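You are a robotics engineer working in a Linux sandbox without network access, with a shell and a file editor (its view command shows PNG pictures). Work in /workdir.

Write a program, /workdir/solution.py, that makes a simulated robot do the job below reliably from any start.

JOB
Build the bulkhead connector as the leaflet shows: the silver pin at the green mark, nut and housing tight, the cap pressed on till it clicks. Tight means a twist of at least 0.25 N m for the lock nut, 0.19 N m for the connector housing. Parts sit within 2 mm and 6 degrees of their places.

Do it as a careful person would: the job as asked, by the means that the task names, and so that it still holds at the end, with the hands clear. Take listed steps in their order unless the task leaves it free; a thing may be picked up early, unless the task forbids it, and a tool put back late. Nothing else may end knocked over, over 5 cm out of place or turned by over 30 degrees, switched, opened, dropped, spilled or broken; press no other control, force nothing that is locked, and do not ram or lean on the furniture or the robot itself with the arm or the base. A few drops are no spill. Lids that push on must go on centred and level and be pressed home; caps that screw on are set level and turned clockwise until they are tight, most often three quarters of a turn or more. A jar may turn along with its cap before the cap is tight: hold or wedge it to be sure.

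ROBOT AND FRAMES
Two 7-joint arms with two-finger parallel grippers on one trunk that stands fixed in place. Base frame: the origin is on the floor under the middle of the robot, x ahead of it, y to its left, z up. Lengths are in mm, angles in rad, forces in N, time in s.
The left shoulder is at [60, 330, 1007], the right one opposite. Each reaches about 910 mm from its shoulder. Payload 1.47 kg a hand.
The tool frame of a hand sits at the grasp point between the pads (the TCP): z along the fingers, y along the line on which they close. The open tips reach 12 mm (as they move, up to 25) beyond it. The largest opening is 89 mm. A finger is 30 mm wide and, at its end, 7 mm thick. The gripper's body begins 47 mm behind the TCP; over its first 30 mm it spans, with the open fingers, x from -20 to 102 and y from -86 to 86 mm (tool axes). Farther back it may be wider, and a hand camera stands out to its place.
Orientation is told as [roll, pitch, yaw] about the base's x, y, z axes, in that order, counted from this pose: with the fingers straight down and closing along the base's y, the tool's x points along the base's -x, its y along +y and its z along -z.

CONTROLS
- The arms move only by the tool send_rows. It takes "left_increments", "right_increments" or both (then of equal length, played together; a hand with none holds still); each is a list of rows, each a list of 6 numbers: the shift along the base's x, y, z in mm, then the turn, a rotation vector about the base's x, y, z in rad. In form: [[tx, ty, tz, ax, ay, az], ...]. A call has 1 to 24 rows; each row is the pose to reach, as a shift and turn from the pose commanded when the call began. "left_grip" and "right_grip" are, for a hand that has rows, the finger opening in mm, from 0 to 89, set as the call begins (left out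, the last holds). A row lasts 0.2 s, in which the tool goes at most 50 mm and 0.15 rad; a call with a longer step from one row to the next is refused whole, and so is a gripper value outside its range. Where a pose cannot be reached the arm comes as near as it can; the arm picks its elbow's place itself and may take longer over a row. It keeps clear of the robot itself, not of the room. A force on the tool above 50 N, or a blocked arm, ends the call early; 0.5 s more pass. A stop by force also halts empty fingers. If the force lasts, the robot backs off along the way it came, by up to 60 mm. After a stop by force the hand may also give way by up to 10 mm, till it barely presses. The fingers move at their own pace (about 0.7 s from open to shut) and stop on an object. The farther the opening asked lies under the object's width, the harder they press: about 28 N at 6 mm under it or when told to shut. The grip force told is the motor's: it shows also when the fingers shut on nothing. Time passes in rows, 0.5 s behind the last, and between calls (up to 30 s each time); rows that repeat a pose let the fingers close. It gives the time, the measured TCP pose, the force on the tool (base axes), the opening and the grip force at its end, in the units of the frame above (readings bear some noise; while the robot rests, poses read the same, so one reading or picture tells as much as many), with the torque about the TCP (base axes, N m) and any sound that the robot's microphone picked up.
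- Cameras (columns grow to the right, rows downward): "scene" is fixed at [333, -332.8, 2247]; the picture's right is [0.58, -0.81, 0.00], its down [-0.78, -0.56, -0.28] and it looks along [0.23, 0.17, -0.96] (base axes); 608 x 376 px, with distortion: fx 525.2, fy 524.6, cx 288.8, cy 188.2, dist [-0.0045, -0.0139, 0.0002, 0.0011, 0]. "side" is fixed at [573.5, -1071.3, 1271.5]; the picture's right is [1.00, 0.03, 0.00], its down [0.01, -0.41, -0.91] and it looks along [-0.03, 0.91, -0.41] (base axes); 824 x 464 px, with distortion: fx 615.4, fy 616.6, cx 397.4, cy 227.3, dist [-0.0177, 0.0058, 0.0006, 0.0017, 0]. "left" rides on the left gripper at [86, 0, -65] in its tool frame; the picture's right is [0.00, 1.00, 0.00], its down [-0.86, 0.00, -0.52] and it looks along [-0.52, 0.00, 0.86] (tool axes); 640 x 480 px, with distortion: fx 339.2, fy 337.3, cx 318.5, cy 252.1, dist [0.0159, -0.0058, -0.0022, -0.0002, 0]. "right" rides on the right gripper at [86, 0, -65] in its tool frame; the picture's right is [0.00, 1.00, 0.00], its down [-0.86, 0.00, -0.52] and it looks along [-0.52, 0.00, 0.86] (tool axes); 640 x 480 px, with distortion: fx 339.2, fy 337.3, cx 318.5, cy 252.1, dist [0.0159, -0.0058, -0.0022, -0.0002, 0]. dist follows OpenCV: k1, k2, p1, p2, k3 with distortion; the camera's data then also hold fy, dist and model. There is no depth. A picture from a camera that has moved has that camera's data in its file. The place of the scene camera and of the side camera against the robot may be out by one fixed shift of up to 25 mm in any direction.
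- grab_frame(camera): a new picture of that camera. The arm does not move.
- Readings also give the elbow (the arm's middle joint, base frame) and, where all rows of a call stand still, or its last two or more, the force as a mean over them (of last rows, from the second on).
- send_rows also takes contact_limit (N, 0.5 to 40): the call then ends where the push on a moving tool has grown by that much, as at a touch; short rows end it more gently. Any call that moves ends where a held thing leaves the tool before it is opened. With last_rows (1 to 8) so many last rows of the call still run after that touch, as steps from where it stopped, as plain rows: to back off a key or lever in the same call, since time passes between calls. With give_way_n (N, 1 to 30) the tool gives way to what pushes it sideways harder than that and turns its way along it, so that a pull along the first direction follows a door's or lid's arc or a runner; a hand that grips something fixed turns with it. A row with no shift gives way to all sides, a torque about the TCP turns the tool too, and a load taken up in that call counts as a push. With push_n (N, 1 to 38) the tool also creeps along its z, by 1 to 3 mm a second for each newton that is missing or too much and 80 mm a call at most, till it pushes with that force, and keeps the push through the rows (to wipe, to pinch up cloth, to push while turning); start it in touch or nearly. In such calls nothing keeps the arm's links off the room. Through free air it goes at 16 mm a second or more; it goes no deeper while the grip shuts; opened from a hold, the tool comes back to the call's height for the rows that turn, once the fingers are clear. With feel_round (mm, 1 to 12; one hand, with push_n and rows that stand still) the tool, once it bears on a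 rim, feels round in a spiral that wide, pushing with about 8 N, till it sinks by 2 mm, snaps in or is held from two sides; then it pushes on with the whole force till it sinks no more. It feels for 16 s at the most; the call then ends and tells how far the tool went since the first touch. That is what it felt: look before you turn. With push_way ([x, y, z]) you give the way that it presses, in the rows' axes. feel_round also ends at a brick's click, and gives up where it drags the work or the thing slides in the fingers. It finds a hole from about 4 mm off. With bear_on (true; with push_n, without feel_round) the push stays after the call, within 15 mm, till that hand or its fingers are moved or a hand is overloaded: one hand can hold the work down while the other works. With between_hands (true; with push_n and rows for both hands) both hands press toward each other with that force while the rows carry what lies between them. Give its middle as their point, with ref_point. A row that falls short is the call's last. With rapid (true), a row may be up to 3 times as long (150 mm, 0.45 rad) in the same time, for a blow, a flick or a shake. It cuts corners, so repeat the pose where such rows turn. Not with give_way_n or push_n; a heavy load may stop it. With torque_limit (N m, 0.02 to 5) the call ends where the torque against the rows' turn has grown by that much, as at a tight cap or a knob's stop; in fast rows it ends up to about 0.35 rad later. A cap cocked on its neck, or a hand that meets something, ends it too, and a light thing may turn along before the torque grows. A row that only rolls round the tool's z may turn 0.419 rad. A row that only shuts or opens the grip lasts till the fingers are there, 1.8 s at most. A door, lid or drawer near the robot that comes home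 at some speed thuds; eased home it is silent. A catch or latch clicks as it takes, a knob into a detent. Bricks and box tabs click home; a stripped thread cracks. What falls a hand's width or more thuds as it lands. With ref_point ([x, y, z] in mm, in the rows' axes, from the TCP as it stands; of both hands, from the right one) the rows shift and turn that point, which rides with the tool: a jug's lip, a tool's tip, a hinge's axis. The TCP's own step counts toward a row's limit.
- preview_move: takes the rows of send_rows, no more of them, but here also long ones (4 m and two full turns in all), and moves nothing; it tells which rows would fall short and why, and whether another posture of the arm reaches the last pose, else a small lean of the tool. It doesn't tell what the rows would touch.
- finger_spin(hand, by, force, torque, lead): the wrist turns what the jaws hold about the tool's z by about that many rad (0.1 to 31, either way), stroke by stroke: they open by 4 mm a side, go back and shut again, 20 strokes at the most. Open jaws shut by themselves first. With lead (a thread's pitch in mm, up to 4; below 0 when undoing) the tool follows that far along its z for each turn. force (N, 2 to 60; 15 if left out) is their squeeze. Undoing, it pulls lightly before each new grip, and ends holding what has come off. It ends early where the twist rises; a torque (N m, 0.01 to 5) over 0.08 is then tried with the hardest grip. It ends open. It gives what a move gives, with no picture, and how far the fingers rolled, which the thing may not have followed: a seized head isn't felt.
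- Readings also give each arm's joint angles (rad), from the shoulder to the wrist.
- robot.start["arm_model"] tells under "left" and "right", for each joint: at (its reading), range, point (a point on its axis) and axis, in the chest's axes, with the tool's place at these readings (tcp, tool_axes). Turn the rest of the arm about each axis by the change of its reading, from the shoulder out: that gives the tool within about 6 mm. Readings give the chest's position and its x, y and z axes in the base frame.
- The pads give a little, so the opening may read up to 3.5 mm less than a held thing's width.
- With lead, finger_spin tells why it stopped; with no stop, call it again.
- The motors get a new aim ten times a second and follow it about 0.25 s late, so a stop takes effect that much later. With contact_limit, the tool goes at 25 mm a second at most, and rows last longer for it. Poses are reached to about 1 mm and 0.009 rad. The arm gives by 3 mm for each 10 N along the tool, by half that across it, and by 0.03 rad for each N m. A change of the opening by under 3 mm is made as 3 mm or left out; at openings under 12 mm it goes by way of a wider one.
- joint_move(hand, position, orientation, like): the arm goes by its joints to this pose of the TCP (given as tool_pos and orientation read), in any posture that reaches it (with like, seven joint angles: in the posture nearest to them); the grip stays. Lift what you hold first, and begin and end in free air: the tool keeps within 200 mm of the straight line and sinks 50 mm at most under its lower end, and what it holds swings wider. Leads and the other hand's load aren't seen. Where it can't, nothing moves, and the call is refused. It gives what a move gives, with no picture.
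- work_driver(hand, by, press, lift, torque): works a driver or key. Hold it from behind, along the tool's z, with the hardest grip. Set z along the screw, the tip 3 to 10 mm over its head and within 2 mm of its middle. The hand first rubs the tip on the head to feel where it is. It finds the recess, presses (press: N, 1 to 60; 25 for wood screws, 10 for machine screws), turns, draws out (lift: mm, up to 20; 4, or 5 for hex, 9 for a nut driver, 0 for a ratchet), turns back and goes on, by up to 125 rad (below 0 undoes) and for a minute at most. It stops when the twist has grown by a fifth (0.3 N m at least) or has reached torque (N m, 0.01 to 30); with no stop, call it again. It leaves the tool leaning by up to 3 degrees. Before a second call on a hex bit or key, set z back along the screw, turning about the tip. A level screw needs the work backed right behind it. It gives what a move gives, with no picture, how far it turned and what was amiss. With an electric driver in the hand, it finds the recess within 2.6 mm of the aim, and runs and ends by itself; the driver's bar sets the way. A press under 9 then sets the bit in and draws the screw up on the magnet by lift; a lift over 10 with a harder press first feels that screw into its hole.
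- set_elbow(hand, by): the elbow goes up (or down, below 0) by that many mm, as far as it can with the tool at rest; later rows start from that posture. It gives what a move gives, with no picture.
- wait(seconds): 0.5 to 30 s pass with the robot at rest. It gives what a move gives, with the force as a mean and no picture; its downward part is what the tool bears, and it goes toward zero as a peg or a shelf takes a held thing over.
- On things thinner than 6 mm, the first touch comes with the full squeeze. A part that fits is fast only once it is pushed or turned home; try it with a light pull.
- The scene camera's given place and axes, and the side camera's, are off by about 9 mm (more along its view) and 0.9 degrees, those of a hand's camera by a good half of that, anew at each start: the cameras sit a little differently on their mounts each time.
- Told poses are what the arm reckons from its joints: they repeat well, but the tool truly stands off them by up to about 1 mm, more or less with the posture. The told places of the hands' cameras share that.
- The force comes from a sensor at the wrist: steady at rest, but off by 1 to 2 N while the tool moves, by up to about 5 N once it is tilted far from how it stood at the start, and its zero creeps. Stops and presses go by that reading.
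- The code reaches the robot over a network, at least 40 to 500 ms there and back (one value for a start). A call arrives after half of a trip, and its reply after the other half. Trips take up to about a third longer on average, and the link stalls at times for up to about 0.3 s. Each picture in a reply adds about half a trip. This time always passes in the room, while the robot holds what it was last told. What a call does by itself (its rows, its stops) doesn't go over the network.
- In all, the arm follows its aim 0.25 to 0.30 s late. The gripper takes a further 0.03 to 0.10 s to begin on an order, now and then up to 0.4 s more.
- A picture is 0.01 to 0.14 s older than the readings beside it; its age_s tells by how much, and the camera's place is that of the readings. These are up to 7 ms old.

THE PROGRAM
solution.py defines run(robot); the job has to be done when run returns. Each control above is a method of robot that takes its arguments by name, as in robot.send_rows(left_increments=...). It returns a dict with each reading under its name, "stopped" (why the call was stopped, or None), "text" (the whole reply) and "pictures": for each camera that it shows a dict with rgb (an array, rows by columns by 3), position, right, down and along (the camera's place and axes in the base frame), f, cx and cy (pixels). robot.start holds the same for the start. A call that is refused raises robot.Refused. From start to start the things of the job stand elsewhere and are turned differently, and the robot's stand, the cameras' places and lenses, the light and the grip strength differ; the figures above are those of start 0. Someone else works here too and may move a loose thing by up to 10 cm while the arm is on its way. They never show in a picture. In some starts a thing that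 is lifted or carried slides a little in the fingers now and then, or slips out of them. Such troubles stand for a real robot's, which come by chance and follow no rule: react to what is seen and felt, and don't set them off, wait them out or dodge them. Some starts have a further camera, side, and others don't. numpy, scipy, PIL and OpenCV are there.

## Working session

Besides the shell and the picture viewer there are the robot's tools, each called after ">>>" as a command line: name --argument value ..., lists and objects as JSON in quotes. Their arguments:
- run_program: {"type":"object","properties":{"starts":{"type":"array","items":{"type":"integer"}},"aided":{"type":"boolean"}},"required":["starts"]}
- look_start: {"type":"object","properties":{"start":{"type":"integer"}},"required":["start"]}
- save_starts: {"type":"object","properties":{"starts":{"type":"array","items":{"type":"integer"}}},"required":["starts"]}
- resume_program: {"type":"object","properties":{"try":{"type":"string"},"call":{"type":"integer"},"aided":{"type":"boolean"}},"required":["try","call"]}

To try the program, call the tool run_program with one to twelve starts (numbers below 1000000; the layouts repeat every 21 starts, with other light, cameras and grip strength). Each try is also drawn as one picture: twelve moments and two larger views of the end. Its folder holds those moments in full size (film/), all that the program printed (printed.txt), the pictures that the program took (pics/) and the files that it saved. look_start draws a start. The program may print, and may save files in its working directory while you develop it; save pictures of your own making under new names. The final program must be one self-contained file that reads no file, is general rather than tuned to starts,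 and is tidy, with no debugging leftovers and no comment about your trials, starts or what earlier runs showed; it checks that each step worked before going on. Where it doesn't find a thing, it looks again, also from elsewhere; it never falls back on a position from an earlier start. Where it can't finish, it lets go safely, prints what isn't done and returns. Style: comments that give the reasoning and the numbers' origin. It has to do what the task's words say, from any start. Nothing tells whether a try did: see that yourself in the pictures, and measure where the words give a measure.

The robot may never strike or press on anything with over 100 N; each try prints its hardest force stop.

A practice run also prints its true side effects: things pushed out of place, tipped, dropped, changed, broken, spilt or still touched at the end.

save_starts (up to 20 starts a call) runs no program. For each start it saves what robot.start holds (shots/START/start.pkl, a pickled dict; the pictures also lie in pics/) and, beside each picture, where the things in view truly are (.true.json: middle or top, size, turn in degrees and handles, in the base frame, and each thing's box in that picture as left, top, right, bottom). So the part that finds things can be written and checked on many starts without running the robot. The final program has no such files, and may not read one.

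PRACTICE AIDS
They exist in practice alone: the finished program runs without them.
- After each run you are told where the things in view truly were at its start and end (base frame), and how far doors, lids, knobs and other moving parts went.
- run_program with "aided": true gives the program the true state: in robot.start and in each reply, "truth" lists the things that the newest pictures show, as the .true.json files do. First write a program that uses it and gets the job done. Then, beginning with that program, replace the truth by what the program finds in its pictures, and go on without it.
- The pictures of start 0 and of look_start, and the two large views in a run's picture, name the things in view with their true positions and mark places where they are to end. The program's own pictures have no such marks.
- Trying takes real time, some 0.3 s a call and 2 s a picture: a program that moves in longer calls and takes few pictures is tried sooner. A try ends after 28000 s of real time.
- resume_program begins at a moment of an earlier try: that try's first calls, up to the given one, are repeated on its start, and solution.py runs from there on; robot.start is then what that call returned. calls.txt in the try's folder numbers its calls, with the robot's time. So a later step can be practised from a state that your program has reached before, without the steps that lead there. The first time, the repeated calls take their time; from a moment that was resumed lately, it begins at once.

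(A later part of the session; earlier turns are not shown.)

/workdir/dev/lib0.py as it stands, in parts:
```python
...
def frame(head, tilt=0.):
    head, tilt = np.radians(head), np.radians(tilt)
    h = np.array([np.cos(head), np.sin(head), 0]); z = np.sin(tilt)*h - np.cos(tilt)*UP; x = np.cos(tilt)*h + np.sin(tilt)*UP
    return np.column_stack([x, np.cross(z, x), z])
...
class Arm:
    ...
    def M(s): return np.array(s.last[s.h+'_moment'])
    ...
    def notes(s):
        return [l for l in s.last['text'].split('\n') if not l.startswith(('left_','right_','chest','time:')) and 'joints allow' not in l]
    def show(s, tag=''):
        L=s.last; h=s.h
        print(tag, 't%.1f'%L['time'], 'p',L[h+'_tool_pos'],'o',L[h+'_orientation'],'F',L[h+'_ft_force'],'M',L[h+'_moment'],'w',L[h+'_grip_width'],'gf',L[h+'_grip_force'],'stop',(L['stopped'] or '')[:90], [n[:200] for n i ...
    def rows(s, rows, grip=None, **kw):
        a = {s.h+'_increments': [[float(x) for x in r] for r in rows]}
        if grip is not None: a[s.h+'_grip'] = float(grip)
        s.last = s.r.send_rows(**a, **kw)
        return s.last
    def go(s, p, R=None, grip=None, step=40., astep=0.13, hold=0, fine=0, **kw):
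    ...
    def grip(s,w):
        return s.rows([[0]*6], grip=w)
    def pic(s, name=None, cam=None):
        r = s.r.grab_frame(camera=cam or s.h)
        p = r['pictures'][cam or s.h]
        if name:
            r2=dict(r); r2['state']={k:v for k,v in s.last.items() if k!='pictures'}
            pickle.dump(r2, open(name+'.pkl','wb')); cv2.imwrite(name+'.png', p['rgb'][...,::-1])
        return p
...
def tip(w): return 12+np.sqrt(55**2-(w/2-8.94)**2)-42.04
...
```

```bash
cd /workdir; cat dev/vis0.py; cat dev/truth.py; cat dev/mont.py; cat dev/t2.py
```

```text
import numpy as np, cv2, pickle, glob
from scipy.spatial.transform import Rotation as Rot
from scipy.optimize import least_squares
from scipy.ndimage import map_coordinates, gaussian_filter
R0 = np.diag([-1., 1., -1.])
def rpy(o): return Rot.from_euler('xyz', o).as_matrix() @ R0
def mat(w): return Rot.from_rotvec(w).as_matrix()
def rv(R): return Rot.from_matrix(R).as_rotvec()
class View:
    def __init__(s, f, cam=None):
        r = pickle.load(open(f,'rb')); s.r=r
        s.name = cam or list(r['pictures'])[0]
        p = r['pictures'][s.name]; s.p=p
        s.rgb = p['rgb']; s.C0=np.array(p['position']); 
        M=np.column_stack([p['right'],p['down'],p['along']]); s.R0=Rot.from_matrix(M).as_matrix()
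        s.img = s.rgb.astype(np.float32)
        s.mount(np.zeros(6))
    def mount(s, m):
        s.C = s.C0 + s.R0@m[:3]; s.R = s.R0@mat(np.array(m[3:6]))
    def project(s, P):
        q=(np.asarray(P,float)-s.C)@s.R; x=q[...,0]/q[...,2]; y=q[...,1]/q[...,2]
        k1,k2,p1,p2,k3=s.p['dist']; r2=x*x+y*y; g=1+r2*(k1+r2*(k2+r2*k3))
        xd=x*g+2*p1*x*y+p2*(r2+2*x*x); yd=y*g+p1*(r2+2*y*y)+2*p2*x*y
        return np.stack([s.p['f']*xd+s.p['cx'], s.p['fy']*yd+s.p['cy']],-1)
    def ray(s, uv):
        K=np.array([[s.p['f'],0,s.p['cx']],[0,s.p['fy'],s.p['cy']],[0,0,1]])
        n=cv2.undistortPoints(np.asarray(uv,float).reshape(-1,1,2),K,np.array(s.p['dist'])).reshape(-1,2)
        return np.c_[n,np.ones(len(n))]@s.R.T
    def on_plane(s, uv, z):
        d=s.ray(uv); return s.C+d*((z-s.C[2])/d[:,2])[:,None]
    def top(s, c, z, half=50, res=0.15):
        g=np.arange(-half,half+1e-6,res); X,Y=np.meshgrid(-g,-g,indexing='ij')
        uv=s.project(np.stack([c[0]+X,c[1]+Y,np.full_like(X,z)],-1)).astype(np.float32)
        return cv2.remap(s.rgb,uv[...,0],uv[...,1],cv2.INTER_CUBIC)
    def edges(s, P, N, reach, col, sign=1):
        """P model pts, N outward normals (3D). col: weights; sign=+1: value falls outward"""
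        u=s.project(P); 
        T=np.cross(N,[0,0,1.]); t=s.project(P+0.1*T)-u; t/=np.linalg.norm(t,axis=1)[:,None]
        n=np.c_[t[:,1],-t[:,0]]; n*=np.sign(np.sum(n*(s.project(P+0.1*N)-u),1))[:,None]
        I=cv2.GaussianBlur(s.img@np.array(col,np.float32),(0,0),0.6)
        d=np.arange(-reach-1,reach+1.01,0.25)
        q=u[:,None]+d[None,:,None]*n[:,None]
        v=map_coordinates(I,[q[...,1],q[...,0]],order=3,mode='nearest')
        g=-(v[:,4:]-v[:,:-4])*sign if sign else np.abs(v[:,4:]-v[:,:-4]); dd=d[2:-2]
        k=np.clip(np.argmax(g,1),1,len(dd)-2); i=np.arange(len(k))
        a,b,c=g[i,k-1],g[i,k],g[i,k+1]; off=dd[k]+0.25*np.clip((a-c)/(2*(a-2*b+c)-1e-9),-1,1)
        H,W=I.shape; ok=(u[:,0]>5)&(u[:,0]<W-5)&(u[:,1]>5)&(u[:,1]<H-5)&(b>6)
        return u+off[:,None]*n, n, ok, b
def circle(c,r,n=60,a0=0,a1=360):
    a=np.radians(np.linspace(a0,a1,n,endpoint=False)); N=np.c_[np.cos(a),np.sin(a),0*a]
    return np.array(c)+r*N, N
def rect(c,hx,hy,yaw,margin=6,n=15):
    P=[];N=[]
    for nx,ny in ((1,0),(0,1),(-1,0),(0,-1)):
        L=(hy if nx else hx)-margin
        for t in np.linspace(-L,L,n): P.append([nx*hx+abs(ny)*t,ny*hy+abs(nx)*t,0]); N.append([nx,ny,0])
    R=mat([0,0,yaw]); return np.array(P)@R.T+c, np.array(N,float)@R.T
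def grid(im, half, res, step=5, zc=None):
    im=np.ascontiguousarray(im); n=im.shape[0]
    ov=im.copy()
    for k in np.arange(-(half//step)*step,half+.1,step):
        p=int(round((k+half)/res)); c=(255,0,255) if k==0 else (0,255,255)
        cv2.line(ov,(p,0),(p,n),c,1); cv2.line(ov,(0,p),(n,p),c,1)
        if zc is not None: cv2.putText(im,'%d'%(zc-k),(2,p-2),0,.4,(255,255,0),1); cv2.putText(ov,'%d'%(zc-k),(2,p-2),0,.4,(255,255,0),1)
    return cv2.addWeighted(im,.8,ov,.2,0)
def side(v,c,half=30,res=.1):
    d=np.array(c,float)-v.C; d[2]=0; d/=np.linalg.norm(d); r=np.cross(d,[0,0,1.])
    g=np.arange(-half,half+1e-6,res); Z,Y=np.meshgrid(-g,g,indexing='ij')
    uv=v.project(np.array(c)+Y[...,None]*r+Z[...,None]*np.array([0,0,1.])).astype(np.float32)
    return grid(cv2.remap(v.rgb,uv[...,0],uv[...,1],cv2.INTER_CUBIC),half,res,5,c[2])
def tile(ims,cols,out='/workdir/pics/m.png',gamma=1):
    H=max(i.shape[0] for i in ims); W=max(i.shape[1] for i in ims); rows=(len(ims)+cols-1)//cols
    o=np.zeros((rows*H,cols*W,3),np.uint8)
    for k,i in enumerate(ims): o[(k//cols)*H:(k//cols)*H+i.shape[0],(k%cols)*W:(k%cols)*W+i.shape[1]]=i
    if gamma!=1: o=(255*(o/255.)**gamma).astype(np.uint8)
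    cv2.imwrite(out,o[...,::-1])
import json,pickle,numpy as np
def truth(s):
    T={}
    import glob
    for f in glob.glob(f'/workdir/shots/{s}/pics/*.true.json'):
        for t in json.load(open(f))['things']:
            T[(t['name'],tuple(t['centre']))]=t
    D={}
    for (n,c),t in T.items():
        if n=='contact pin': D.setdefault(n,[]).append(t)
        else: D[n]=t
    return D
if __name__=='__main__':
    SH={'l':np.array([60,330.]),'r':np.array([60,-330.])}
    for s in range(21):
        D=truth(s); e=np.array(D['earth pin']['centre'][:2]); sh=e+[-20,185]
        out=f"{s:2d} shell {sh} L{np.linalg.norm(sh-SH['l']):.0f} R{np.linalg.norm(sh-SH['r']):.0f} |"
        for n in ['lock nut','lower insert','seal disc','upper insert','connector housing','coding ring','dust cap']:
            c=np.array(D[n]['centre'][:2]); out+=f" {n.split()[0][:4]}{n.split()[1][:3]} L{np.linalg.norm(c-SH['l']):.0f}/R{np.linalg.norm(c-SH['r']):.0f}"
        print(out)
import sys, cv2, numpy as np
def mont(files, out, cols=2, scale=1.0, crop=None, flip=False):
    ims=[]
    for f in files:
        im=cv2.imread(f)
        if crop: im=im[crop[1]:crop[3],crop[0]:crop[2]]
        if flip: im=im[::-1,::-1]
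        im=cv2.resize(im,None,fx=scale,fy=scale,interpolation=cv2.INTER_CUBIC)
        cv2.putText(im,f.split('/')[-1],(4,14),0,0.5,(0,255,255),1)
        ims.append(im)
    H=max(i.shape[0] for i in ims); W=max(i.shape[1] for i in ims)
    rows=(len(ims)+cols-1)//cols
    o=np.zeros((rows*H,cols*W,3),np.uint8)
    for k,i in enumerate(ims): o[(k//cols)*H:(k//cols)*H+i.shape[0],(k%cols)*W:(k%cols)*W+i.shape[1]]=i
    cv2.imwrite(out,o)
if __name__=='__main__':
    import argparse
    a=argparse.ArgumentParser(); a.add_argument('files',nargs='+'); a.add_argument('-o',default='/workdir/pics/m.png'); a.add_argument('-c',type=int,default=2); a.add_argument('-s',type=float,default=1); a.add_argument('--crop',type=int,nargs=4); a.add_argument('--flip',action='store_true')
    a=a.parse_args(); mont(a.files,a.o,a.c,a.s,a.crop,a.flip)
import sys; sys.path.insert(0,'/workdir/dev')
from vis0 import *
np.set_printoptions(precision=3,suppress=True,linewidth=170)
fs=sorted(glob.glob('runs/004_start0/roll*.pkl'))+sorted(glob.glob('runs/004_start0/shell*.pkl'))
Rm=Rot.from_matrix(np.array([[0,-.856,-.517],[1,0,0],[0,-.517,.856]])).as_matrix()
def model(x):
    c=x[6:9]; 
    P1,N1=rect(c,x[10],x[10],x[9],7); P2,N2=rect(c,x[11],x[11],x[9],2,9)
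    return np.r_[P1,P2],np.r_[N1,-N2]
def visible(v,P,c):
    ok=np.ones(len(P),bool)
    for z in np.linspace(764,786,6):
        q=v.C+(P-v.C)*((z-v.C[2])/(P[:,2]-v.C[2]))[:,None]
        ok&=np.linalg.norm(q[:,:2]-c[:2],axis=1)>27
    return ok
for mode in ('cam','tool'):
    V=[View(f) for f in fs]
    if mode=='tool':
        for v in V:
            st=v.r['state']; v.C0=np.array(st['right_tool_pos'])+v.R0@Rm.T@[86,0,-65]
    x=np.r_[np.zeros(6),665,0,763,0,43,31.5]
    for it,reach in enumerate([14,8,4,2,2]):
        obs=[]
        for v in V:
            v.mount(x[:6]); P,N=model(x); e,n,ok,b=v.edges(P,N,reach,[0,0,1]); ok&=visible(v,P,x[6:9])
            if it<2: ok[60:]=False
            # inner edges: only those whose wall faces away from the camera
            ok[60:]&=(np.sum(N*(v.C-P),1)<0)[60:]
            obs.append((e,n,ok))
        def res(x):
            P,N=model(x); r=[]
            for v,(e,n,ok) in zip(V,obs):
                v.mount(x[:6]); r.append(np.sum((v.project(P)-e)*n,1)[ok])
            return np.concatenate(r+[[(x[11]-31.5)*.01]])
        s=least_squares(res,x,loss='soft_l1',f_scale=0.5,x_scale=[1]*3+[.01]*3+[1]*3+[.01,1,1]); x=s.x
        print(mode,it,x[:3],np.degrees(x[3:6]),x[6:],np.median(np.abs(s.fun)),np.std(s.fun))
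    # per view position residual
    P,N=model(x)
    for f,v,(e,n,ok) in zip(fs,V,obs):
        v.mount(x[:6])
        s=least_squares(lambda d:np.sum((v.project(P+d)-e)*n,1)[ok],np.zeros(3),loss='soft_l1',f_scale=.3)
        print('  ',f[-11:],s.x,np.std(s.fun))
    if mode=='cam': np.save('dev/mount_r0.npy',x)
```

```bash
cd /workdir; cat runs/009_start0/printed.txt | cut -c1-600; echo; cat runs/010_start0/printed.txt | cut -c1-300; tail -50 runs/010_start0/calls.txt | cut -c1-200; cat dev/ex5.py dev/ex6.py
```

```text
spin t205.1 p [665.5, 0.2, 798.3] o [-0.003, -0.007, 0.279] F [0.0, 0.1, 0.4] M [0.01, 0.01, -0.01] w 71.2 gf 0.0 stop  ['fingers rolled: 6.283', 'strokes: 3']
   TRUTH flange gasket [665.0, 0.0, 766.0] [58.0, 58.0, 4.0] yaw -93.0 tilt 0 [764.0, 768.0] {}
   TRUTH lock nut [665.0, 0.0, 777.0] [57.0, 57.0, 9.0] yaw 34.0 tilt 0 [772.0, 781.0] {}
   TRUTH connector shell [665.0, 0.0, 763.0] [62.0, 62.0, 43.0] yaw -91.0 tilt 0 [742.0, 785.0] {}
{'stopped': None, 'time': 205.1, 'fingers rolled': 6.283, 'strokes': 3} [0.258, 1.016, 0.44, 1.058, -0.412, 1.138, -2.183]
spin t232.6 p [664.6, 0.1, 797.9] o [-0.01, -0.005, 0.287] F [0.1, 0.4, 0.5] M [-0.05, 0.02, -0.01] w 71.2 gf 0.1 stop  ['fingers rolled: 6.283', 'strokes: 3']
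   TRUTH flange gasket [665.0, 0.0, 766.0] [58.0, 58.0, 4.0] yaw -93.0 tilt 0 [764.0, 768.0] {}
   TRUTH lock nut [665.0, 0.0, 775.0] [57.0, 57.0, 9.0] yaw 34.0 tilt 0 [770.0, 779.0] {}
   TRUTH connector shell [665.0, 0.0, 763.0] [62.0, 62.0, 43.0] yaw -91.0 tilt 0 [742.0, 785.0] {}
{'stopped': None, 'time': 232.6, 'fingers rolled': 6.283, 'strokes': 3} [0.246, 1.012, 0.452, 1.075, -0.419, 1.127, -2.173]
spin t254.4 p [664.4, 0.3, 803.0] o [0.0, 0.016, 2.518] F [0.0, 0.3, 0.4] M [-0.04, 0.01, -0.03] w 71.5 gf 0.0 stop the twist at the wrist rose to the torque asked for ['fingers rolled: 0.75', 'strokes: 3']
   TRUTH flange gasket [665.0, 0.0, 766.0] [58.0, 58.0, 4.0] yaw -90.0 tilt 0 [764.0, 768.0] {}
   TRUTH lock nut [665.0, 0.0, 774.0] [57.0, 57.0, 9.0] yaw -6.0 tilt 0 [770.0, 779.0] {}
   TRUTH connector shell [665.0, 0.0, 763.0] [62.0, 62.0, 43.0] yaw -89.0 tilt 0 [742.0, 785.0] {}
{'stopped': 'the twist at the wrist rose to the torque asked for', 'time': 254.4, 'fingers rolled': 0.75, 'strokes': 3} [0.459, 0.949, 0.07, 1.094, -0.063, 1.084, -0.096]

 t258.7 p [665.1, -0.7, 791.4] o [0.0, 0.002, -2.968] F [-0.2, 0.2, 0.4] M [-0.03, -0.02, -0.02] w 71.5 gf 0.0 stop  []
grip t260.5 p [665.0, -0.4, 791.9] o [0.004, -0.005, -2.965] F [0.5, 1.4, 0.7] M [-0.01, 0.0, 0.03] w 57.3 gf 27.5 stop  []
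t0 t261.8 p [664.9, -0.4, 791.9] o [0.004, -0.003, -2.981] F [2.4, 1.4, 0.5] M [-0.01, -0.01, 0.02] w 57.3 gf 28.1 stop  []
t1 t263.0 p [664.9, -0.4, 791.9] o [0.004, -0.005, -2.998] F [0.6, 0.8, 2.7] M [-0.01, 0.02, 0.01] w 57.3 gf 27.6 stop  []
t2 t264.2 p [664.9, -0.4, 791.9] o [0.004, -0.004, -3.016] F [2.7, 0.5, 1.1] M [-0.03, 0.0, 0.03] w 57.3 gf 27.6 stop  []
   TRUTH lock nut [665.0, 0.0, 774.0] [57.0, 57.0, 9.0] yaw -9.0 tilt 0 [770.0, 779.0] {}
   TRUTH connector shell [665.0, 0.0, 764.0] [62.0, 62.0, 43.0] yaw -90.0 tilt 0 [742.0, 785.0] {}
t3 t265.6 p [664.9, -0.4, 791.9] o [0.004, -0.006, -3.025] F [0.9, 0.1, 0.9] M [-0.01, 0.0, 0.01] w 57.3 gf 27.5 stop  []
t4 t266.9 p [664.9, -0.4, 791.9] o [0.003, -0.003, -3.043] F [2.6, 0.8, 0.4] M [-0.04, -0.02, 0.03] w 57.3 gf 27.9 stop  []
t5 t268.1 p [664.9, -0.4, 791.9] o [0.003, -0.004, -3.059] F [0.8, 0.2, 0.5] M [0.0, 0.03, 0.03] w 57.3 gf 27.4 stop  []
   TRUTH lock nut [665.0, 0.0, 774.0] [57.0, 57.0, 9.0] yaw -12.0 tilt 0 [770.0, 779.0] {}
   TRUTH connector shell [665.0, 0.0, 764.0] [62.0, 62.0, 43.0] yaw -90.0 tilt 0 [742.0, 785.0] {}
t6 t269.5 p [664.9, -0.4, 791.9] o [0.004, -0.004, -3.07] F [0.3, 0.2, 0.5] M [-0.03, 0.02, 0.04] w 57.3 gf 27.3 stop  []
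t7 t270.7 p [664.9, -0.4, 791.9] o [0.004, -0.003, -3.086] F [2.5, 0.9, 0.5] M [-0.02, -0.02, 0.03] w 57.3 gf 28.1 stop  []
t8 t272.0 p [664.9, -0.4, 791.9] o [0.004, -0.004, -3.107] F [0.7, 0.6, 0.5] M [-0.02, 0.02, 0.02] w 57.3 gf 27.8 stop  []
   TRUTH lock nut [665.0, 0.0, 774.0] [57.0, 57.0, 9.0] yaw -15.0 tilt 0 [770.0, 779.0] {}
   TRUTH connector shell [665.0, 0.0, 764.0] [62.0, 62.0, 43.0] yaw -90.0 tilt 0 [742.0, 785.0] {}
t9 t273.4 p [664.9, -0.4, 791.9] o [0.003, -0.003, -3.117] F [0.6, 0.5, 0.3] M [-0.03, 0.05, 0.02] w 57.3 gf 28.2 stop  []
t10 t274.6 p [664.9, -0.5, 791.8] o [0.004, -0.004, -3.133] F [0.3, 0.4, 0.5] M [-0.03, 0.03, 0.02] w 57.3 gf 28.5 stop  []
t11 t275.8 p [664.9, -0.5, 791.8] o [0.003, -0.004, 3.133] F [0.4, 0.3, 0.3] M [-0.02, 0.03, 0.02] w 57.3 gf 28.1 stop  []
   TRUTH lock nut [665.0, 0.0, 774.0] [57.0, 57.0, 9.0] yaw -17.0 tilt 0 [770.0, 779.0] {}
   TRUTH connector shell [665.0, 0.0, 763.0] [62.0, 62.0, 43.0] yaw -90.0 tilt 0 [742.0, 785.0] {}
t12 t277.2 p [664.9, -0.4, 791.9] o [0.004, -0.002, 3.122] F [2.5, 1.0, 0.3] M [-0.01, 0.0, 0.03] w 57.3 gf 27.9 stop  []
t13 t278.4 p [664.9, -0.5, 791.9] o [0.004, -0.003, 3.107] F [1.0, 0.6, 0.4] M [-0.01, 0.06, 0.03] w 57.3 gf 27.8 stop  []
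t14 t279.7 p [664.9, -0.5, 791.8] o [0.004, -0.003, 3.089] F [0.6, 0.2, 0.5] M [0.01, 0.04, 0.01] w 57.3 gf 27.7 stop  []
   TRUTH lock nut [665.0, 0.0, 774.0] [57.0, 57.0, 9.0] yaw -20.0 tilt 0 [770.0, 779.0] {}
   TRUTH connector shell [665.0, 0.0, 763.0] [62.0, 62.0, 43.0] yaw -90.0 tilt 0 [742.0, 785.0] {}
t15 t281.1 p [665.0, -0.5, 791.8] o [0.003, -0.004, 3.074] F [0.2, 0.3, 0.5] M [-0.02, 0.01, 0.04] w 57.3 gf 27.9 stop  []
u0 t282.3 p [664.9, -0.5, 791.9] o [0.003, -0.001, 3.028] F [2.4, 0.9, 0.4] M [-0.01, -0.02, 0.03] w 57.3 gf 27.5 stop  []
u1 t283.5 p [664.9, -0.5, 791.8] o [0.004, -0.002, 2.979] F [0.8, 0.5, 0.3] M [-0.02, 0.02, 0.0] w 57.3 gf 28.0 stop  []
u2 t284.8 p [664.9, -0.6, 791.8] o [0.004, -0.004, 2.925] F [0.2, 0.1, 0.4] M [0.0, 0.03, 0.01] w 57.3 gf 28.0 stop  []
   TRUTH lock nut [665.0, 0.0, 774.0] [57.0, 57.0, 9.0] yaw -29.0 tilt 0 [770.0, 779.0] {}
   TRUTH connector shell [665.0, 0.0, 763.0] [62.0, 62.0, 43.0] yaw -90.0 tilt 0 [742.0, 785.0] {}
u3 t286.1 p [665.0, -0.5, 791.8] o [0.004, -0.004, 2.876] F [0.2, 0.3, 0.3] M [-0.03, -0.01, 0.01] w 57.3 gf 27.7 stop  []
u4 t287.4 p [665.0, -0.5, 791.8] o [0.004, -0.002, 2.828] F [2.4, 1.1, 0.5] M [-0.01, -0.03, 0.03] w 57.3 gf 28.3 stop  []
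u5 t288.6 p [665.0, -0.5, 791.8] o [0.004, -0.002, 2.777] F [0.9, 0.6, 0.4] M [-0.01, 0.03, 0.01] w 57.3 gf 27.7 stop  []
   TRUTH lock nut [665.0, 0.0, 774.0] [57.0, 57.0, 9.0] yaw -38.0 tilt 0 [770.0, 779.0] {}
   TRUTH connector shell [665.0, 0.0, 764.0] [62.0, 62.0, 43.0] yaw -90.0 tilt 0 [742.0, 785.0] {}
u6 t290.0 p [665.0, -0.6, 791.7] o [0.003, -0.002, 2.727] F [0.5, 0.1, 0.4] M [-0.01, 0.04, 0.0] w 57.3 gf 27.9 stop  []
u7 t291.2 p [665.1, -0.5, 791.7] o [0.004, -0.002, 2.677] F [0.5, 0.0, 0.5] M [0.03, 0.05, 0.03] w 57.3 gf 28.3 stop  []
u8 t292.4 p [665.0, -0.6, 791.7] o [0.004, -0.002, 2.629] F [2.4, 1.1, 0.4] M [-0.03, -0.03, 0.03] w 57.3 gf 28.3 stop  []
   TRUTH lock nut [665.0, 0.0, 774.0] [57.0, 57.0, 9.0] yaw -46.0 tilt 0 [770.0, 779.0] {}
   TRUTH connector shell [665.0, 0.0, 764.0] [62.0, 62.0, 43.0] yaw -90.0 tilt 0 [742.0, 785.0] {}
u9 t293.8 p [665.0, -0.6, 791.7] o [0.003, -0.002, 2.576] F [0.8, 0.6, 0.4] M [-0.03, 0.05, 0.0] w 57.3 gf 27.5 stop  []
101 146.8 s grab_frame
102 154.8 s finger_spin
103 154.9 s grab_frame
104 177.3 s finger_spin
105 177.4 s grab_frame
106 178.5 s wait
107 205.1 s finger_spin
108 205.1 s grab_frame
109 232.6 s finger_spin
110 232.7 s grab_frame
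111 254.4 s finger_spin
112 254.5 s grab_frame
113 255.6 s wait
114 257.7 s send_rows
115 258.7 s send_rows
116 260.5 s send_rows
117 261.8 s send_rows
118 263.0 s send_rows
119 264.2 s send_rows
120 264.4 s grab_frame
121 265.6 s send_rows
122 266.9 s send_rows
123 268.1 s send_rows
124 268.2 s grab_frame
125 269.5 s send_rows
126 270.7 s send_rows
127 272.0 s send_rows
128 272.1 s grab_frame
129 273.4 s send_rows
130 274.6 s send_rows
131 275.8 s send_rows
132 275.9 s grab_frame
133 277.2 s send_rows
134 278.4 s send_rows
135 279.7 s send_rows
136 279.8 s grab_frame
137 281.1 s send_rows
138 282.3 s send_rows
139 283.5 s send_rows
140 284.8 s send_rows
141 284.8 s grab_frame
142 286.1 s send_rows
143 287.4 s send_rows
144 288.6 s send_rows
145 288.7 s grab_frame
146 290.0 s send_rows
147 291.2 s send_rows
148 292.4 s send_rows
149 292.5 s grab_frame
150 293.8 s send_rows
def run(robot):
    L = Arm(robot,'left'); L.last=robot.wait(seconds=.5)
    c=np.array([665.4,169,797.6]); off=L.R.T@(c-L.p); R=L.R
    R2=mat([np.radians(8),0,0])@R
    L.go(np.array([665,0,805])-R2@off,R2,fine=1); L.pic('a0','gasket')
    L.go(np.array([665,0,780])-R2@off,R2,step=2,contact_limit=2); L.show('down'); L.pic('a1','gasket')
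    L.grip(14); L.pic('a2','gasket')
    L.go(L.p+[0,0,50]); L.pic('a3','gasket','shell')
    L.go([762,369,860],frame(0,0),grip=72)
    L.go([762,369,741.5+tip(57)],fine=1); L.show('at nut'); 
    L.grip(50); L.show('grip')
    L.go(L.p+[0,0,70],step=20)
    L.go([665,0,792+tip(57)],fine=1); L.show('over')
    L.shift([0,0,-26],13,contact_limit=3); L.show('down'); L.pic('n4','nut','gasket')
    L.last=robot.finger_spin(hand='left',by=3.,force=15,torque=0.3,lead=2.); L.show('spin'); L.pic('n5','nut','gasket','shell')
    L.last=robot.finger_spin(hand='left',by=3.,force=15,torque=0.3,lead=2.); L.show('spin'); L.pic('n6','nut','gasket','shell')
def run(robot):
    L = Arm(robot,'left'); L.last=robot.wait(seconds=.5)
    for i in range(5):
        L.last=robot.finger_spin(hand='left',by=6.28,force=15,torque=0.35,lead=2.); L.show('spin'); L.pic('n%d'%i,'nut','gasket','shell')
        print({k:v for k,v in L.last.items() if not k.startswith(('left_','right_','chest')) and k not in('text','truth','pictures')}, L.last['left_joint angles'])
        if L.last.get('fingers rolled',7)<6: break
```

View /workdir/start0/pics/000_side.png

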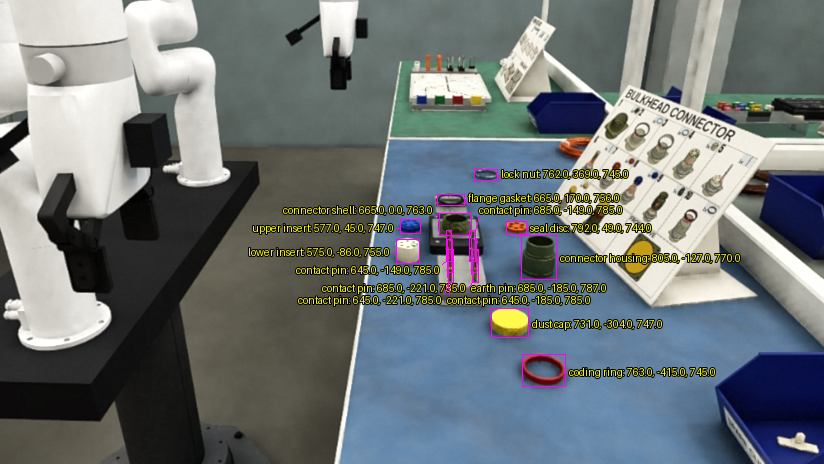

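```bash
cd /workdir; ls runs/003_start0 runs/004_start0 runs/005_start0 pics | head -150
```

```text
pics:
m.png
m2.png
m3.png
m4.png
scenes.png

runs/003_start0:
a1.pkl
a2.pkl
a3.pkl
b1.pkl
b10.pkl
b11.pkl
b2.pkl
b3.pkl
b4.pkl
b5.pkl
b6.pkl
b7.pkl
b8.pkl
b9.pkl
calls.txt
film
film.png
pics
printed.txt
solution.py

runs/004_start0:
calls.txt
film
film.png
fing20.pkl
fing20.png
fing40.pkl
fing40.png
fing5.pkl
fing5.png
fing60.pkl
fing60.png
fing89.pkl
fing89.png
lmisc0.pkl
lmisc0.png
lmisc1.pkl
lmisc1.png
lmisc2.pkl
lmisc2.png
lmisc3.pkl
lmisc3.png
lmisc4.pkl
lmisc4.png
lmisc5.pkl
lmisc5.png
low0.pkl
low0.png
low1.pkl
low1.png
low2.pkl
low2.png
misc0.pkl
misc0.png
misc1.pkl
misc1.png
misc2.pkl
misc2.png
misc3.pkl
misc3.png
misc4.pkl
misc4.png
pics
pins0.pkl
pins0.png
pins1.pkl
pins1.png
pins2.pkl
pins2.png
pins3.pkl
pins3.png
printed.txt
roll00.pkl
roll00.png
roll01.pkl
roll01.png
roll02.pkl
roll02.png
roll03.pkl
roll03.png
roll06.pkl
roll06.png
roll07.pkl
roll07.png
roll08.pkl
roll08.png
shell0.pkl
shell0.png
shell1.pkl
shell1.png
shell2.pkl
shell2.png
shell3.pkl
shell3.png
shell4.pkl
shell4.png
shell5.pkl
shell5.png
shell6.pkl
shell6.png
solution.py
up0.pkl
up0.png
up1.pkl
up1.png

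runs/005_start0:
calls.txt
film
film.png
g0.pkl
g0.png
g1.pkl
g1.png
g2.pkl
g2.png
g3.pkl
g3.png
g4.pkl
g4.png
g5.pkl
g5.png
g6.pkl
g6.png
lmisc0.pkl
lmisc0.png
lmisc1.pkl
lmisc1.png
lmisc2.pkl
lmisc2.png
lmisc3.pkl
lmisc3.png
lmisc4.pkl
lmisc4.png
lmisc5.pkl
lmisc5.png
lshell0.pkl
lshell0.png
lshell1.pkl
lshell1.png
lshell2.pkl
```

```bash
cd /workdir; cat > dev/ex8.py <<'EOF'
def run(robot):
    L = Arm(robot,'left'); L.last=robot.wait(seconds=.5); L.show(); print(L.last['left_joint angles'])
    for k in range(4):
        L.grip(70)
        L.go([665,0,769.5+tip(57)],frame(80,0),astep=0.14); L.go([665,0,769.5+tip(57)],frame(80,0),fine=1); L.show('back'); print(L.last['left_joint angles'])
        L.grip(45); L.show('grip')
        for i in range(14):
            L.rows([[0,0,0,0,0,-0.05*j] for j in (1,2,3,4,4,4)],torque_limit=0.3); L.show('t%d'%i)
            if i%3==2 or L.last['stopped']: L.pic(None,'nut','shell','gasket')
            if L.last['stopped'] or abs(L.M[2])>0.3: 
                for j in range(3):
                    L.last=robot.wait(seconds=1); L.show('wait')
                return
EOF
cat dev/lib0.py dev/ex8.py > solution.py
```

```text
(no output)
```

>>> resume_program --try "010_start0" --call 150 --aided true

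```text
start 0: the program ran to its end; ended at 367 s after 50 calls; force stops 0; side effects: bk nut is still touched; picture: runs/011_start0/film.png
truly, at the start (base frame, mm): flange gasket middle [665.0, 170.0, 756.0], turned -90.0 degrees; lower insert middle [575.0, -86.0, 755.0], turned -26.0 degrees; earth pin middle [685.0, -185.0, 787.0], turned -90.0 degrees; contact pin middle [685.0, -221.0, 785.0], turned -90.0 degrees; contact pin middle [645.0, -149.0, 785.0], turned -90.0 degrees; contact pin middle [645.0, -185.0, 785.0], turned -90.0 degrees; contact pin middle [645.0, -221.0, 785.0], turned -90.0 degrees; contact pin middle [685.0, -149.0, 785.0], turned -90.0 degrees; seal disc middle [792.0, 49.0, 744.0], turned -162.0 degrees; upper insert middle [577.0, 45.0, 747.0], turned 46.0 degrees; coding ring middle [763.0, -415.0, 745.0], turned -46.0 degrees; lock nut middle [762.0, 369.0, 745.0], turned 20.0 degrees; connector housing middle [805.0, -127.0, 770.0], turned -54.0 degrees; dust cap middle [731.0, -304.0, 747.0], turned 42.0 degrees; connector shell middle [665.0, 0.0, 763.0], turned -90.0 degrees
truly, at the end (base frame, mm): flange gasket middle [665.0, 0.0, 766.0], turned -90.0 degrees; lower insert middle [575.0, -86.0, 755.0], turned -26.0 degrees; earth pin middle [685.0, -185.0, 787.0], turned -90.0 degrees; contact pin middle [685.0, -221.0, 785.0], turned -90.0 degrees; contact pin middle [645.0, -149.0, 785.0], turned -90.0 degrees; contact pin middle [645.0, -185.0, 785.0], turned -90.0 degrees; contact pin middle [645.0, -221.0, 785.0], turned -90.0 degrees; contact pin middle [685.0, -149.0, 785.0], turned -90.0 degrees; seal disc middle [792.0, 49.0, 744.0], turned -162.0 degrees; upper insert middle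 [577.0, 45.0, 747.0], turned 46.0 degrees; coding ring middle [763.0, -415.0, 745.0], turned -46.0 degrees; lock nut middle [665.0, 0.0, 772.0], turned 10.0 degrees; connector housing middle [805.0, -127.0, 770.0], turned -54.0 degrees; dust cap middle [731.0, -304.0, 747.0], turned 42.0 degrees; connector shell middle [665.0, 0.0, 764.0], turned -90.0 degrees; connector leaflet middle [1015.0, -19.0, 873.0], turned -78.0 degrees
 [0.0, 0.02, 0.01] w 57.6 gf 27.8 stop  []
   TRUTH flange gasket [666.0, 0.0, 766.0] [58.0, 58.0, 4.0] yaw -91.0 tilt 0 [764.0, 768.0] {}
   TRUTH lock nut [665.0, 0.0, 773.0] [57.0, 57.0, 9.0] yaw 82.0 tilt 0 [768.0, 777.0] {}
   TRUTH connector shell [665.0, 0.0, 764.0] [62.0, 62.0, 43.0] yaw -90.0 tilt 0 [742.0, 785.0] {}
t6 t350.5 p [664.4, 0.1, 791.3] o [0.003, 0.0, 3.138] F [-0.5, 0.2, 0.2] M [0.0, 0.05, -0.02] w 57.6 gf 28.0 stop  []
t7 t352.4 p [664.6, -0.2, 791.2] o [0.004, 0.0, 2.942] F [-0.9, -0.1, 0.1] M [0.04, -0.02, -0.01] w 57.6 gf 28.0 stop  []
t8 t354.2 p [664.6, -0.1, 791.2] o [0.004, -0.002, 2.738] F [-2.1, 1.6, 0.6] M [-0.02, 0.03, -0.02] w 57.6 gf 27.8 stop  []
   TRUTH flange gasket [666.0, -1.0, 766.0] [58.0, 58.0, 4.0] yaw -91.0 tilt 0 [764.0, 768.0] {}
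   TRUTH lock nut [665.0, 0.0, 773.0] [57.0, 57.0, 9.0] yaw 48.0 tilt 0 [768.0, 777.0] {}
   TRUTH connector shell [665.0, 0.0, 764.0] [62.0, 62.0, 43.0] yaw -90.0 tilt 0 [742.0, 785.0] {}
t9 t356.2 p [664.7, 0.1, 791.1] o [0.003, 0.0, 2.54] F [0.2, 0.5, 0.3] M [-0.05, 0.04, -0.01] w 57.6 gf 27.7 stop  []
t10 t358.0 p [664.8, 0.1, 791.0] o [0.003, -0.003, 2.346] F [-1.8, 1.6, 0.7] M [-0.01, 0.03, 0.04] w 57.6 gf 27.9 stop  []
t11 t360.2 p [664.7, 0.6, 791.0] o [0.003, -0.002, 2.147] F [-2.4, 1.5, 0.9] M [0.07, 0.06, 0.22] w 57.6 gf 28.1 stop  []
   TRUTH flange gasket [665.0, 0.0, 766.0] [58.0, 58.0, 4.0] yaw -91.0 tilt 0 [764.0, 768.0] {}
   TRUTH lock nut [665.0, 0.0, 772.0] [57.0, 57.0, 9.0] yaw 14.0 tilt 0 [768.0, 777.0] {}
   TRUTH connector shell [665.0, 0.0, 763.0] [62.0, 62.0, 43.0] yaw -91.0 tilt 0 [742.0, 785.0] {}
t12 t362.2 p [664.9, -0.4, 790.9] o [0.004, 0.004, 1.977] F [0.1, -0.1, 0.3] M [0.01, 0.0, -0.01] w 57.3 gf 27.7 stop stopped in row 5 (left hand): the torque grew by the amount asked; the commanded pose is n []
   TRUTH flange gasket [665.0, 0.0, 766.0] [58.0, 58.0, 4.0] yaw -90.0 tilt 0 [764.0, 768.0] {}
   TRUTH lock nut [665.0, 0.0, 772.0] [57.0, 57.0, 9.0] yaw 10.0 tilt 0 [768.0, 777.0] {}
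   TRUTH connector shell [665.0, 0.0, 764.0] [62.0, 62.0, 43.0] yaw -90.0 tilt 0 [742.0, 785.0] {}
wait t363.9 p [665.0, -0.2, 790.9] o [0.004, 0.003, 1.979] F [0.3, 0.0, 0.1] M [-0.05, -0.05, -0.01] w 57.3 gf 28.0 stop  []
wait t365.5 p [665.0, -0.2, 790.9] o [0.003, 0.003, 1.978] F [0.3, -0.1, 0.2] M [-0.04, -0.02, -0.02] w 57.3 gf 27.6 stop  []
wait t367.1 p [665.0, -0.2, 790.9] o [0.004, 0.003, 1.979] F [-0.5, 0.3, 0.2] M [-0.04, -0.05, -0.02] w 57.3 gf 27.6 stop  []
```

```bash
cd /workdir; cut -c1-250 runs/011_start0/printed.txt | grep -v "gasket\|shell" | head -60; tail -22 runs/011_start0/calls.txt
cat > dev/ex9.py <<'EOF'
def run(robot):
    L = Arm(robot,'left'); L.last=robot.wait(seconds=.5); L.show(); print(L.last['left_joint angles'])
    for i in range(40):
        L.rows([[0,0,0,0,0,-0.02]]*5); L.show('t%d'%i)
        if i%3==2 or L.last['stopped']: L.pic(None,'nut','shell')
        if L.last['stopped'] or L.notes(): break
EOF
cat dev/lib0.py dev/ex9.py > solution.py
```

```text
 t294.9 p [665.0, -0.6, 791.6] o [0.003, -0.002, 2.578] F [0.5, 0.3, 0.5] M [-0.04, 0.03, 0.0] w 57.3 gf 28.0 stop  []
[0.463, 0.988, 0.065, 1.052, -0.056, 1.105, -0.042]
back t301.2 p [665.1, 0.5, 791.3] o [0.005, 0.004, -1.742] F [0.0, 0.1, 0.4] M [-0.01, 0.0, -0.01] w 70.4 gf 0.0 stop  []
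[0.654, 0.998, -0.276, 1.066, 0.255, 1.103, 1.787]
grip t302.5 p [665.1, 0.5, 791.3] o [0.005, 0.004, -1.742] F [0.4, 0.1, 0.8] M [-0.01, 0.08, -0.01] w 57.6 gf 28.0 stop  []
t0 t304.3 p [665.0, 0.7, 791.3] o [0.005, 0.003, -1.939] F [-0.2, 0.4, 0.4] M [0.0, 0.0, -0.02] w 57.6 gf 27.4 stop  []
t1 t306.1 p [665.1, 0.7, 791.2] o [0.005, 0.003, -2.138] F [0.5, -0.3, 0.2] M [-0.01, 0.0, 0.0] w 57.6 gf 28.0 stop  []
t2 t308.0 p [665.2, 0.7, 791.2] o [0.005, 0.005, -2.342] F [0.3, 0.0, 0.3] M [0.0, 0.03, 0.01] w 57.6 gf 28.1 stop  []
   TRUTH lock nut [665.0, 0.0, 774.0] [57.0, 57.0, 9.0] yaw -83.0 tilt 0 [769.0, 778.0] {}
t3 t310.0 p [665.3, 0.6, 791.1] o [0.005, 0.005, -2.539] F [0.6, 0.1, 0.5] M [-0.01, 0.02, 0.0] w 57.6 gf 27.9 stop  []
t4 t311.8 p [665.4, 0.4, 791.0] o [0.005, 0.005, -2.742] F [0.2, 0.1, 0.3] M [-0.02, 0.0, 0.01] w 57.6 gf 28.1 stop  []
t5 t313.6 p [665.5, 0.3, 791.0] o [0.005, 0.005, -2.939] F [0.2, 0.0, 0.4] M [0.0, 0.02, 0.01] w 57.6 gf 27.8 stop  []
   TRUTH lock nut [665.0, 0.0, 774.0] [57.0, 57.0, 9.0] yaw -117.0 tilt 0 [769.0, 778.0] {}
t6 t315.6 p [665.5, 0.2, 790.9] o [0.005, 0.005, -3.14] F [0.2, 0.2, 0.3] M [-0.05, 0.01, 0.0] w 57.6 gf 27.8 stop  []
t7 t317.5 p [665.5, 0.0, 790.8] o [0.005, 0.005, 2.944] F [-0.1, 0.0, 0.4] M [-0.04, 0.0, -0.01] w 57.6 gf 28.0 stop  []
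t8 t319.3 p [665.1, 0.2, 790.8] o [0.005, 0.006, 2.746] F [-0.2, -0.2, 0.5] M [0.01, -0.01, -0.01] w 57.6 gf 28.0 stop  []
   TRUTH lock nut [665.0, 1.0, 774.0] [57.0, 57.0, 9.0] yaw -152.0 tilt 0 [769.0, 778.0] {}
t9 t321.3 p [665.3, -0.2, 790.7] o [0.005, 0.005, 2.543] F [0.4, 0.0, 0.4] M [-0.01, 0.02, -0.01] w 57.6 gf 28.3 stop  []
t10 t323.1 p [665.2, -0.3, 790.7] o [0.005, 0.0, 2.342] F [0.2, -0.3, 0.5] M [-0.06, 0.0, 0.01] w 57.6 gf 27.7 stop  []
t11 t325.0 p [665.7, -0.3, 790.6] o [0.005, 0.002, 2.142] F [0.3, -0.5, 0.2] M [-0.03, 0.0, -0.02] w 57.6 gf 28.0 stop  []
   TRUTH lock nut [665.0, 1.0, 773.0] [57.0, 57.0, 9.0] yaw 174.0 tilt 0 [769.0, 778.0] {}
t12 t326.9 p [665.4, -0.4, 790.7] o [0.0, 0.003, 1.941] F [-0.8, -1.7, 0.1] M [-0.03, 0.05, -0.02] w 57.6 gf 27.4 stop  []
t13 t328.8 p [665.3, -0.3, 790.7] o [0.0, 0.005, 1.744] F [0.0, -1.3, 0.5] M [0.05, 0.03, 0.0] w 57.6 gf 28.1 stop  []
back t336.4 p [665.1, 0.6, 791.6] o [0.005, -0.002, -1.738] F [0.1, 0.0, 0.3] M [-0.01, 0.01, -0.01] w 70.1 gf 0.0 stop  []
[0.646, 0.993, -0.262, 1.07, 0.244, 1.101, 1.792]
grip t337.4 p [665.1, -0.5, 791.6] o [0.003, -0.002, -1.738] F [-1.1, -0.1, 0.7] M [-0.01, 0.0, 0.02] w 57.6 gf 28.6 stop  []
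t0 t339.2 p [664.9, -0.4, 791.6] o [0.004, 0.0, -1.941] F [-0.4, -0.1, 0.0] M [0.03, 0.02, 0.0] w 57.6 gf 27.9 stop  []
t1 t341.1 p [664.6, -0.4, 791.5] o [0.003, 0.0, -2.141] F [-0.5, 0.2, 0.2] M [0.0, 0.02, 0.0] w 57.6 gf 28.2 stop  []
t2 t342.9 p [664.6, -0.4, 791.5] o [0.002, -0.004, -2.337] F [-2.3, -0.7, 0.5] M [0.01, 0.04, 0.03] w 57.6 gf 28.3 stop  []
   TRUTH lock nut [665.0, 0.0, 773.0] [57.0, 57.0, 9.0] yaw 117.0 tilt 0 [769.0, 778.0] {}
t3 t344.9 p [664.6, -0.3, 791.4] o [0.004, 0.0, -2.545] F [-2.5, -0.8, 0.7] M [0.01, 0.03, 0.03] w 57.6 gf 27.9 stop  []
t4 t346.7 p [664.4, -0.1, 791.4] o [0.004, 0.002, -2.744] F [-0.6, 0.1, 0.2] M [-0.02, 0.03, 0.0] w 57.6 gf 27.9 stop  []
t5 t348.6 p [664.6, -0.2, 791.4] o [0.004, 0.0, -2.939] F [-2.4, -0.9, 0.4] M [0.0, 0.02, 0.01] w 57.6 gf 27.8 stop  []
   TRUTH lock nut [665.0, 0.0, 773.0] [57.0, 57.0, 9.0] yaw 82.0 tilt 0 [768.0, 777.0] {}
t6 t350.5 p [664.4, 0.1, 791.3] o [0.003, 0.0, 3.138] F [-0.5, 0.2, 0.2] M [0.0, 0.05, -0.02] w 57.6 gf 28.0 stop  []
t7 t352.4 p [664.6, -0.2, 791.2] o [0.004, 0.0, 2.942] F [-0.9, -0.1, 0.1] M [0.04, -0.02, -0.01] w 57.6 gf 28.0 stop  []
t8 t354.2 p [664.6, -0.1, 791.2] o [0.004, -0.002, 2.738] F [-2.1, 1.6, 0.6] M [-0.02, 0.03, -0.02] w 57.6 gf 27.8 stop  []
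   TRUTH lock nut [665.0, 0.0, 773.0] [57.0, 57.0, 9.0] yaw 48.0 tilt 0 [768.0, 777.0] {}
t9 t356.2 p [664.7, 0.1, 791.1] o [0.003, 0.0, 2.54] F [0.2, 0.5, 0.3] M [-0.05, 0.04, -0.01] w 57.6 gf 27.7 stop  []
t10 t358.0 p [664.8, 0.1, 791.0] o [0.003, -0.003, 2.346] F [-1.8, 1.6, 0.7] M [-0.01, 0.03, 0.04] w 57.6 gf 27.9 stop  []
t11 t360.2 p [664.7, 0.6, 791.0] o [0.003, -0.002, 2.147] F [-2.4, 1.5, 0.9] M [0.07, 0.06, 0.22] w 57.6 gf 28.1 stop  []
   TRUTH lock nut [665.0, 0.0, 772.0] [57.0, 57.0, 9.0] yaw 14.0 tilt 0 [768.0, 777.0] {}
t12 t362.2 p [664.9, -0.4, 790.9] o [0.004, 0.004, 1.977] F [0.1, -0.1, 0.3] M [0.01, 0.0, -0.01] w 57.3 gf 27.7 stop stopped in row 5 (left hand): the torque grew by the amount asked; the commanded pose is n []
   TRUTH lock nut [665.0, 0.0, 772.0] [57.0, 57.0, 9.0] yaw 10.0 tilt 0 [768.0, 777.0] {}
wait t363.9 p [665.0, -0.2, 790.9] o [0.004, 0.003, 1.979] F [0.3, 0.0, 0.1] M [-0.05, -0.05, -0.01] w 57.3 gf 28.0 stop  []
wait t365.5 p [665.0, -0.2, 790.9] o [0.003, 0.003, 1.978] F [0.3, -0.1, 0.2] M [-0.04, -0.02, -0.02] w 57.3 gf 27.6 stop  []
wait t367.1 p [665.0, -0.2, 790.9] o [0.004, 0.003, 1.979] F [-0.5, 0.3, 0.2] M [-0.04, -0.05, -0.02] w 57.3 gf 27.6 stop  []
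179 337.4 s send_rows
180 339.2 s send_rows
181 341.1 s send_rows
182 342.9 s send_rows
183 343.0 s grab_frame
184 344.9 s send_rows
185 346.7 s send_rows
186 348.6 s send_rows
187 348.6 s grab_frame
188 350.5 s send_rows
189 352.4 s send_rows
190 354.2 s send_rows
191 354.3 s grab_frame
192 356.2 s send_rows
193 358.0 s send_rows
194 360.2 s send_rows
195 360.3 s grab_frame
196 362.2 s send_rows
197 362.3 s grab_frame
198 363.9 s wait
199 365.5 s wait
200 367.1 s wait
```

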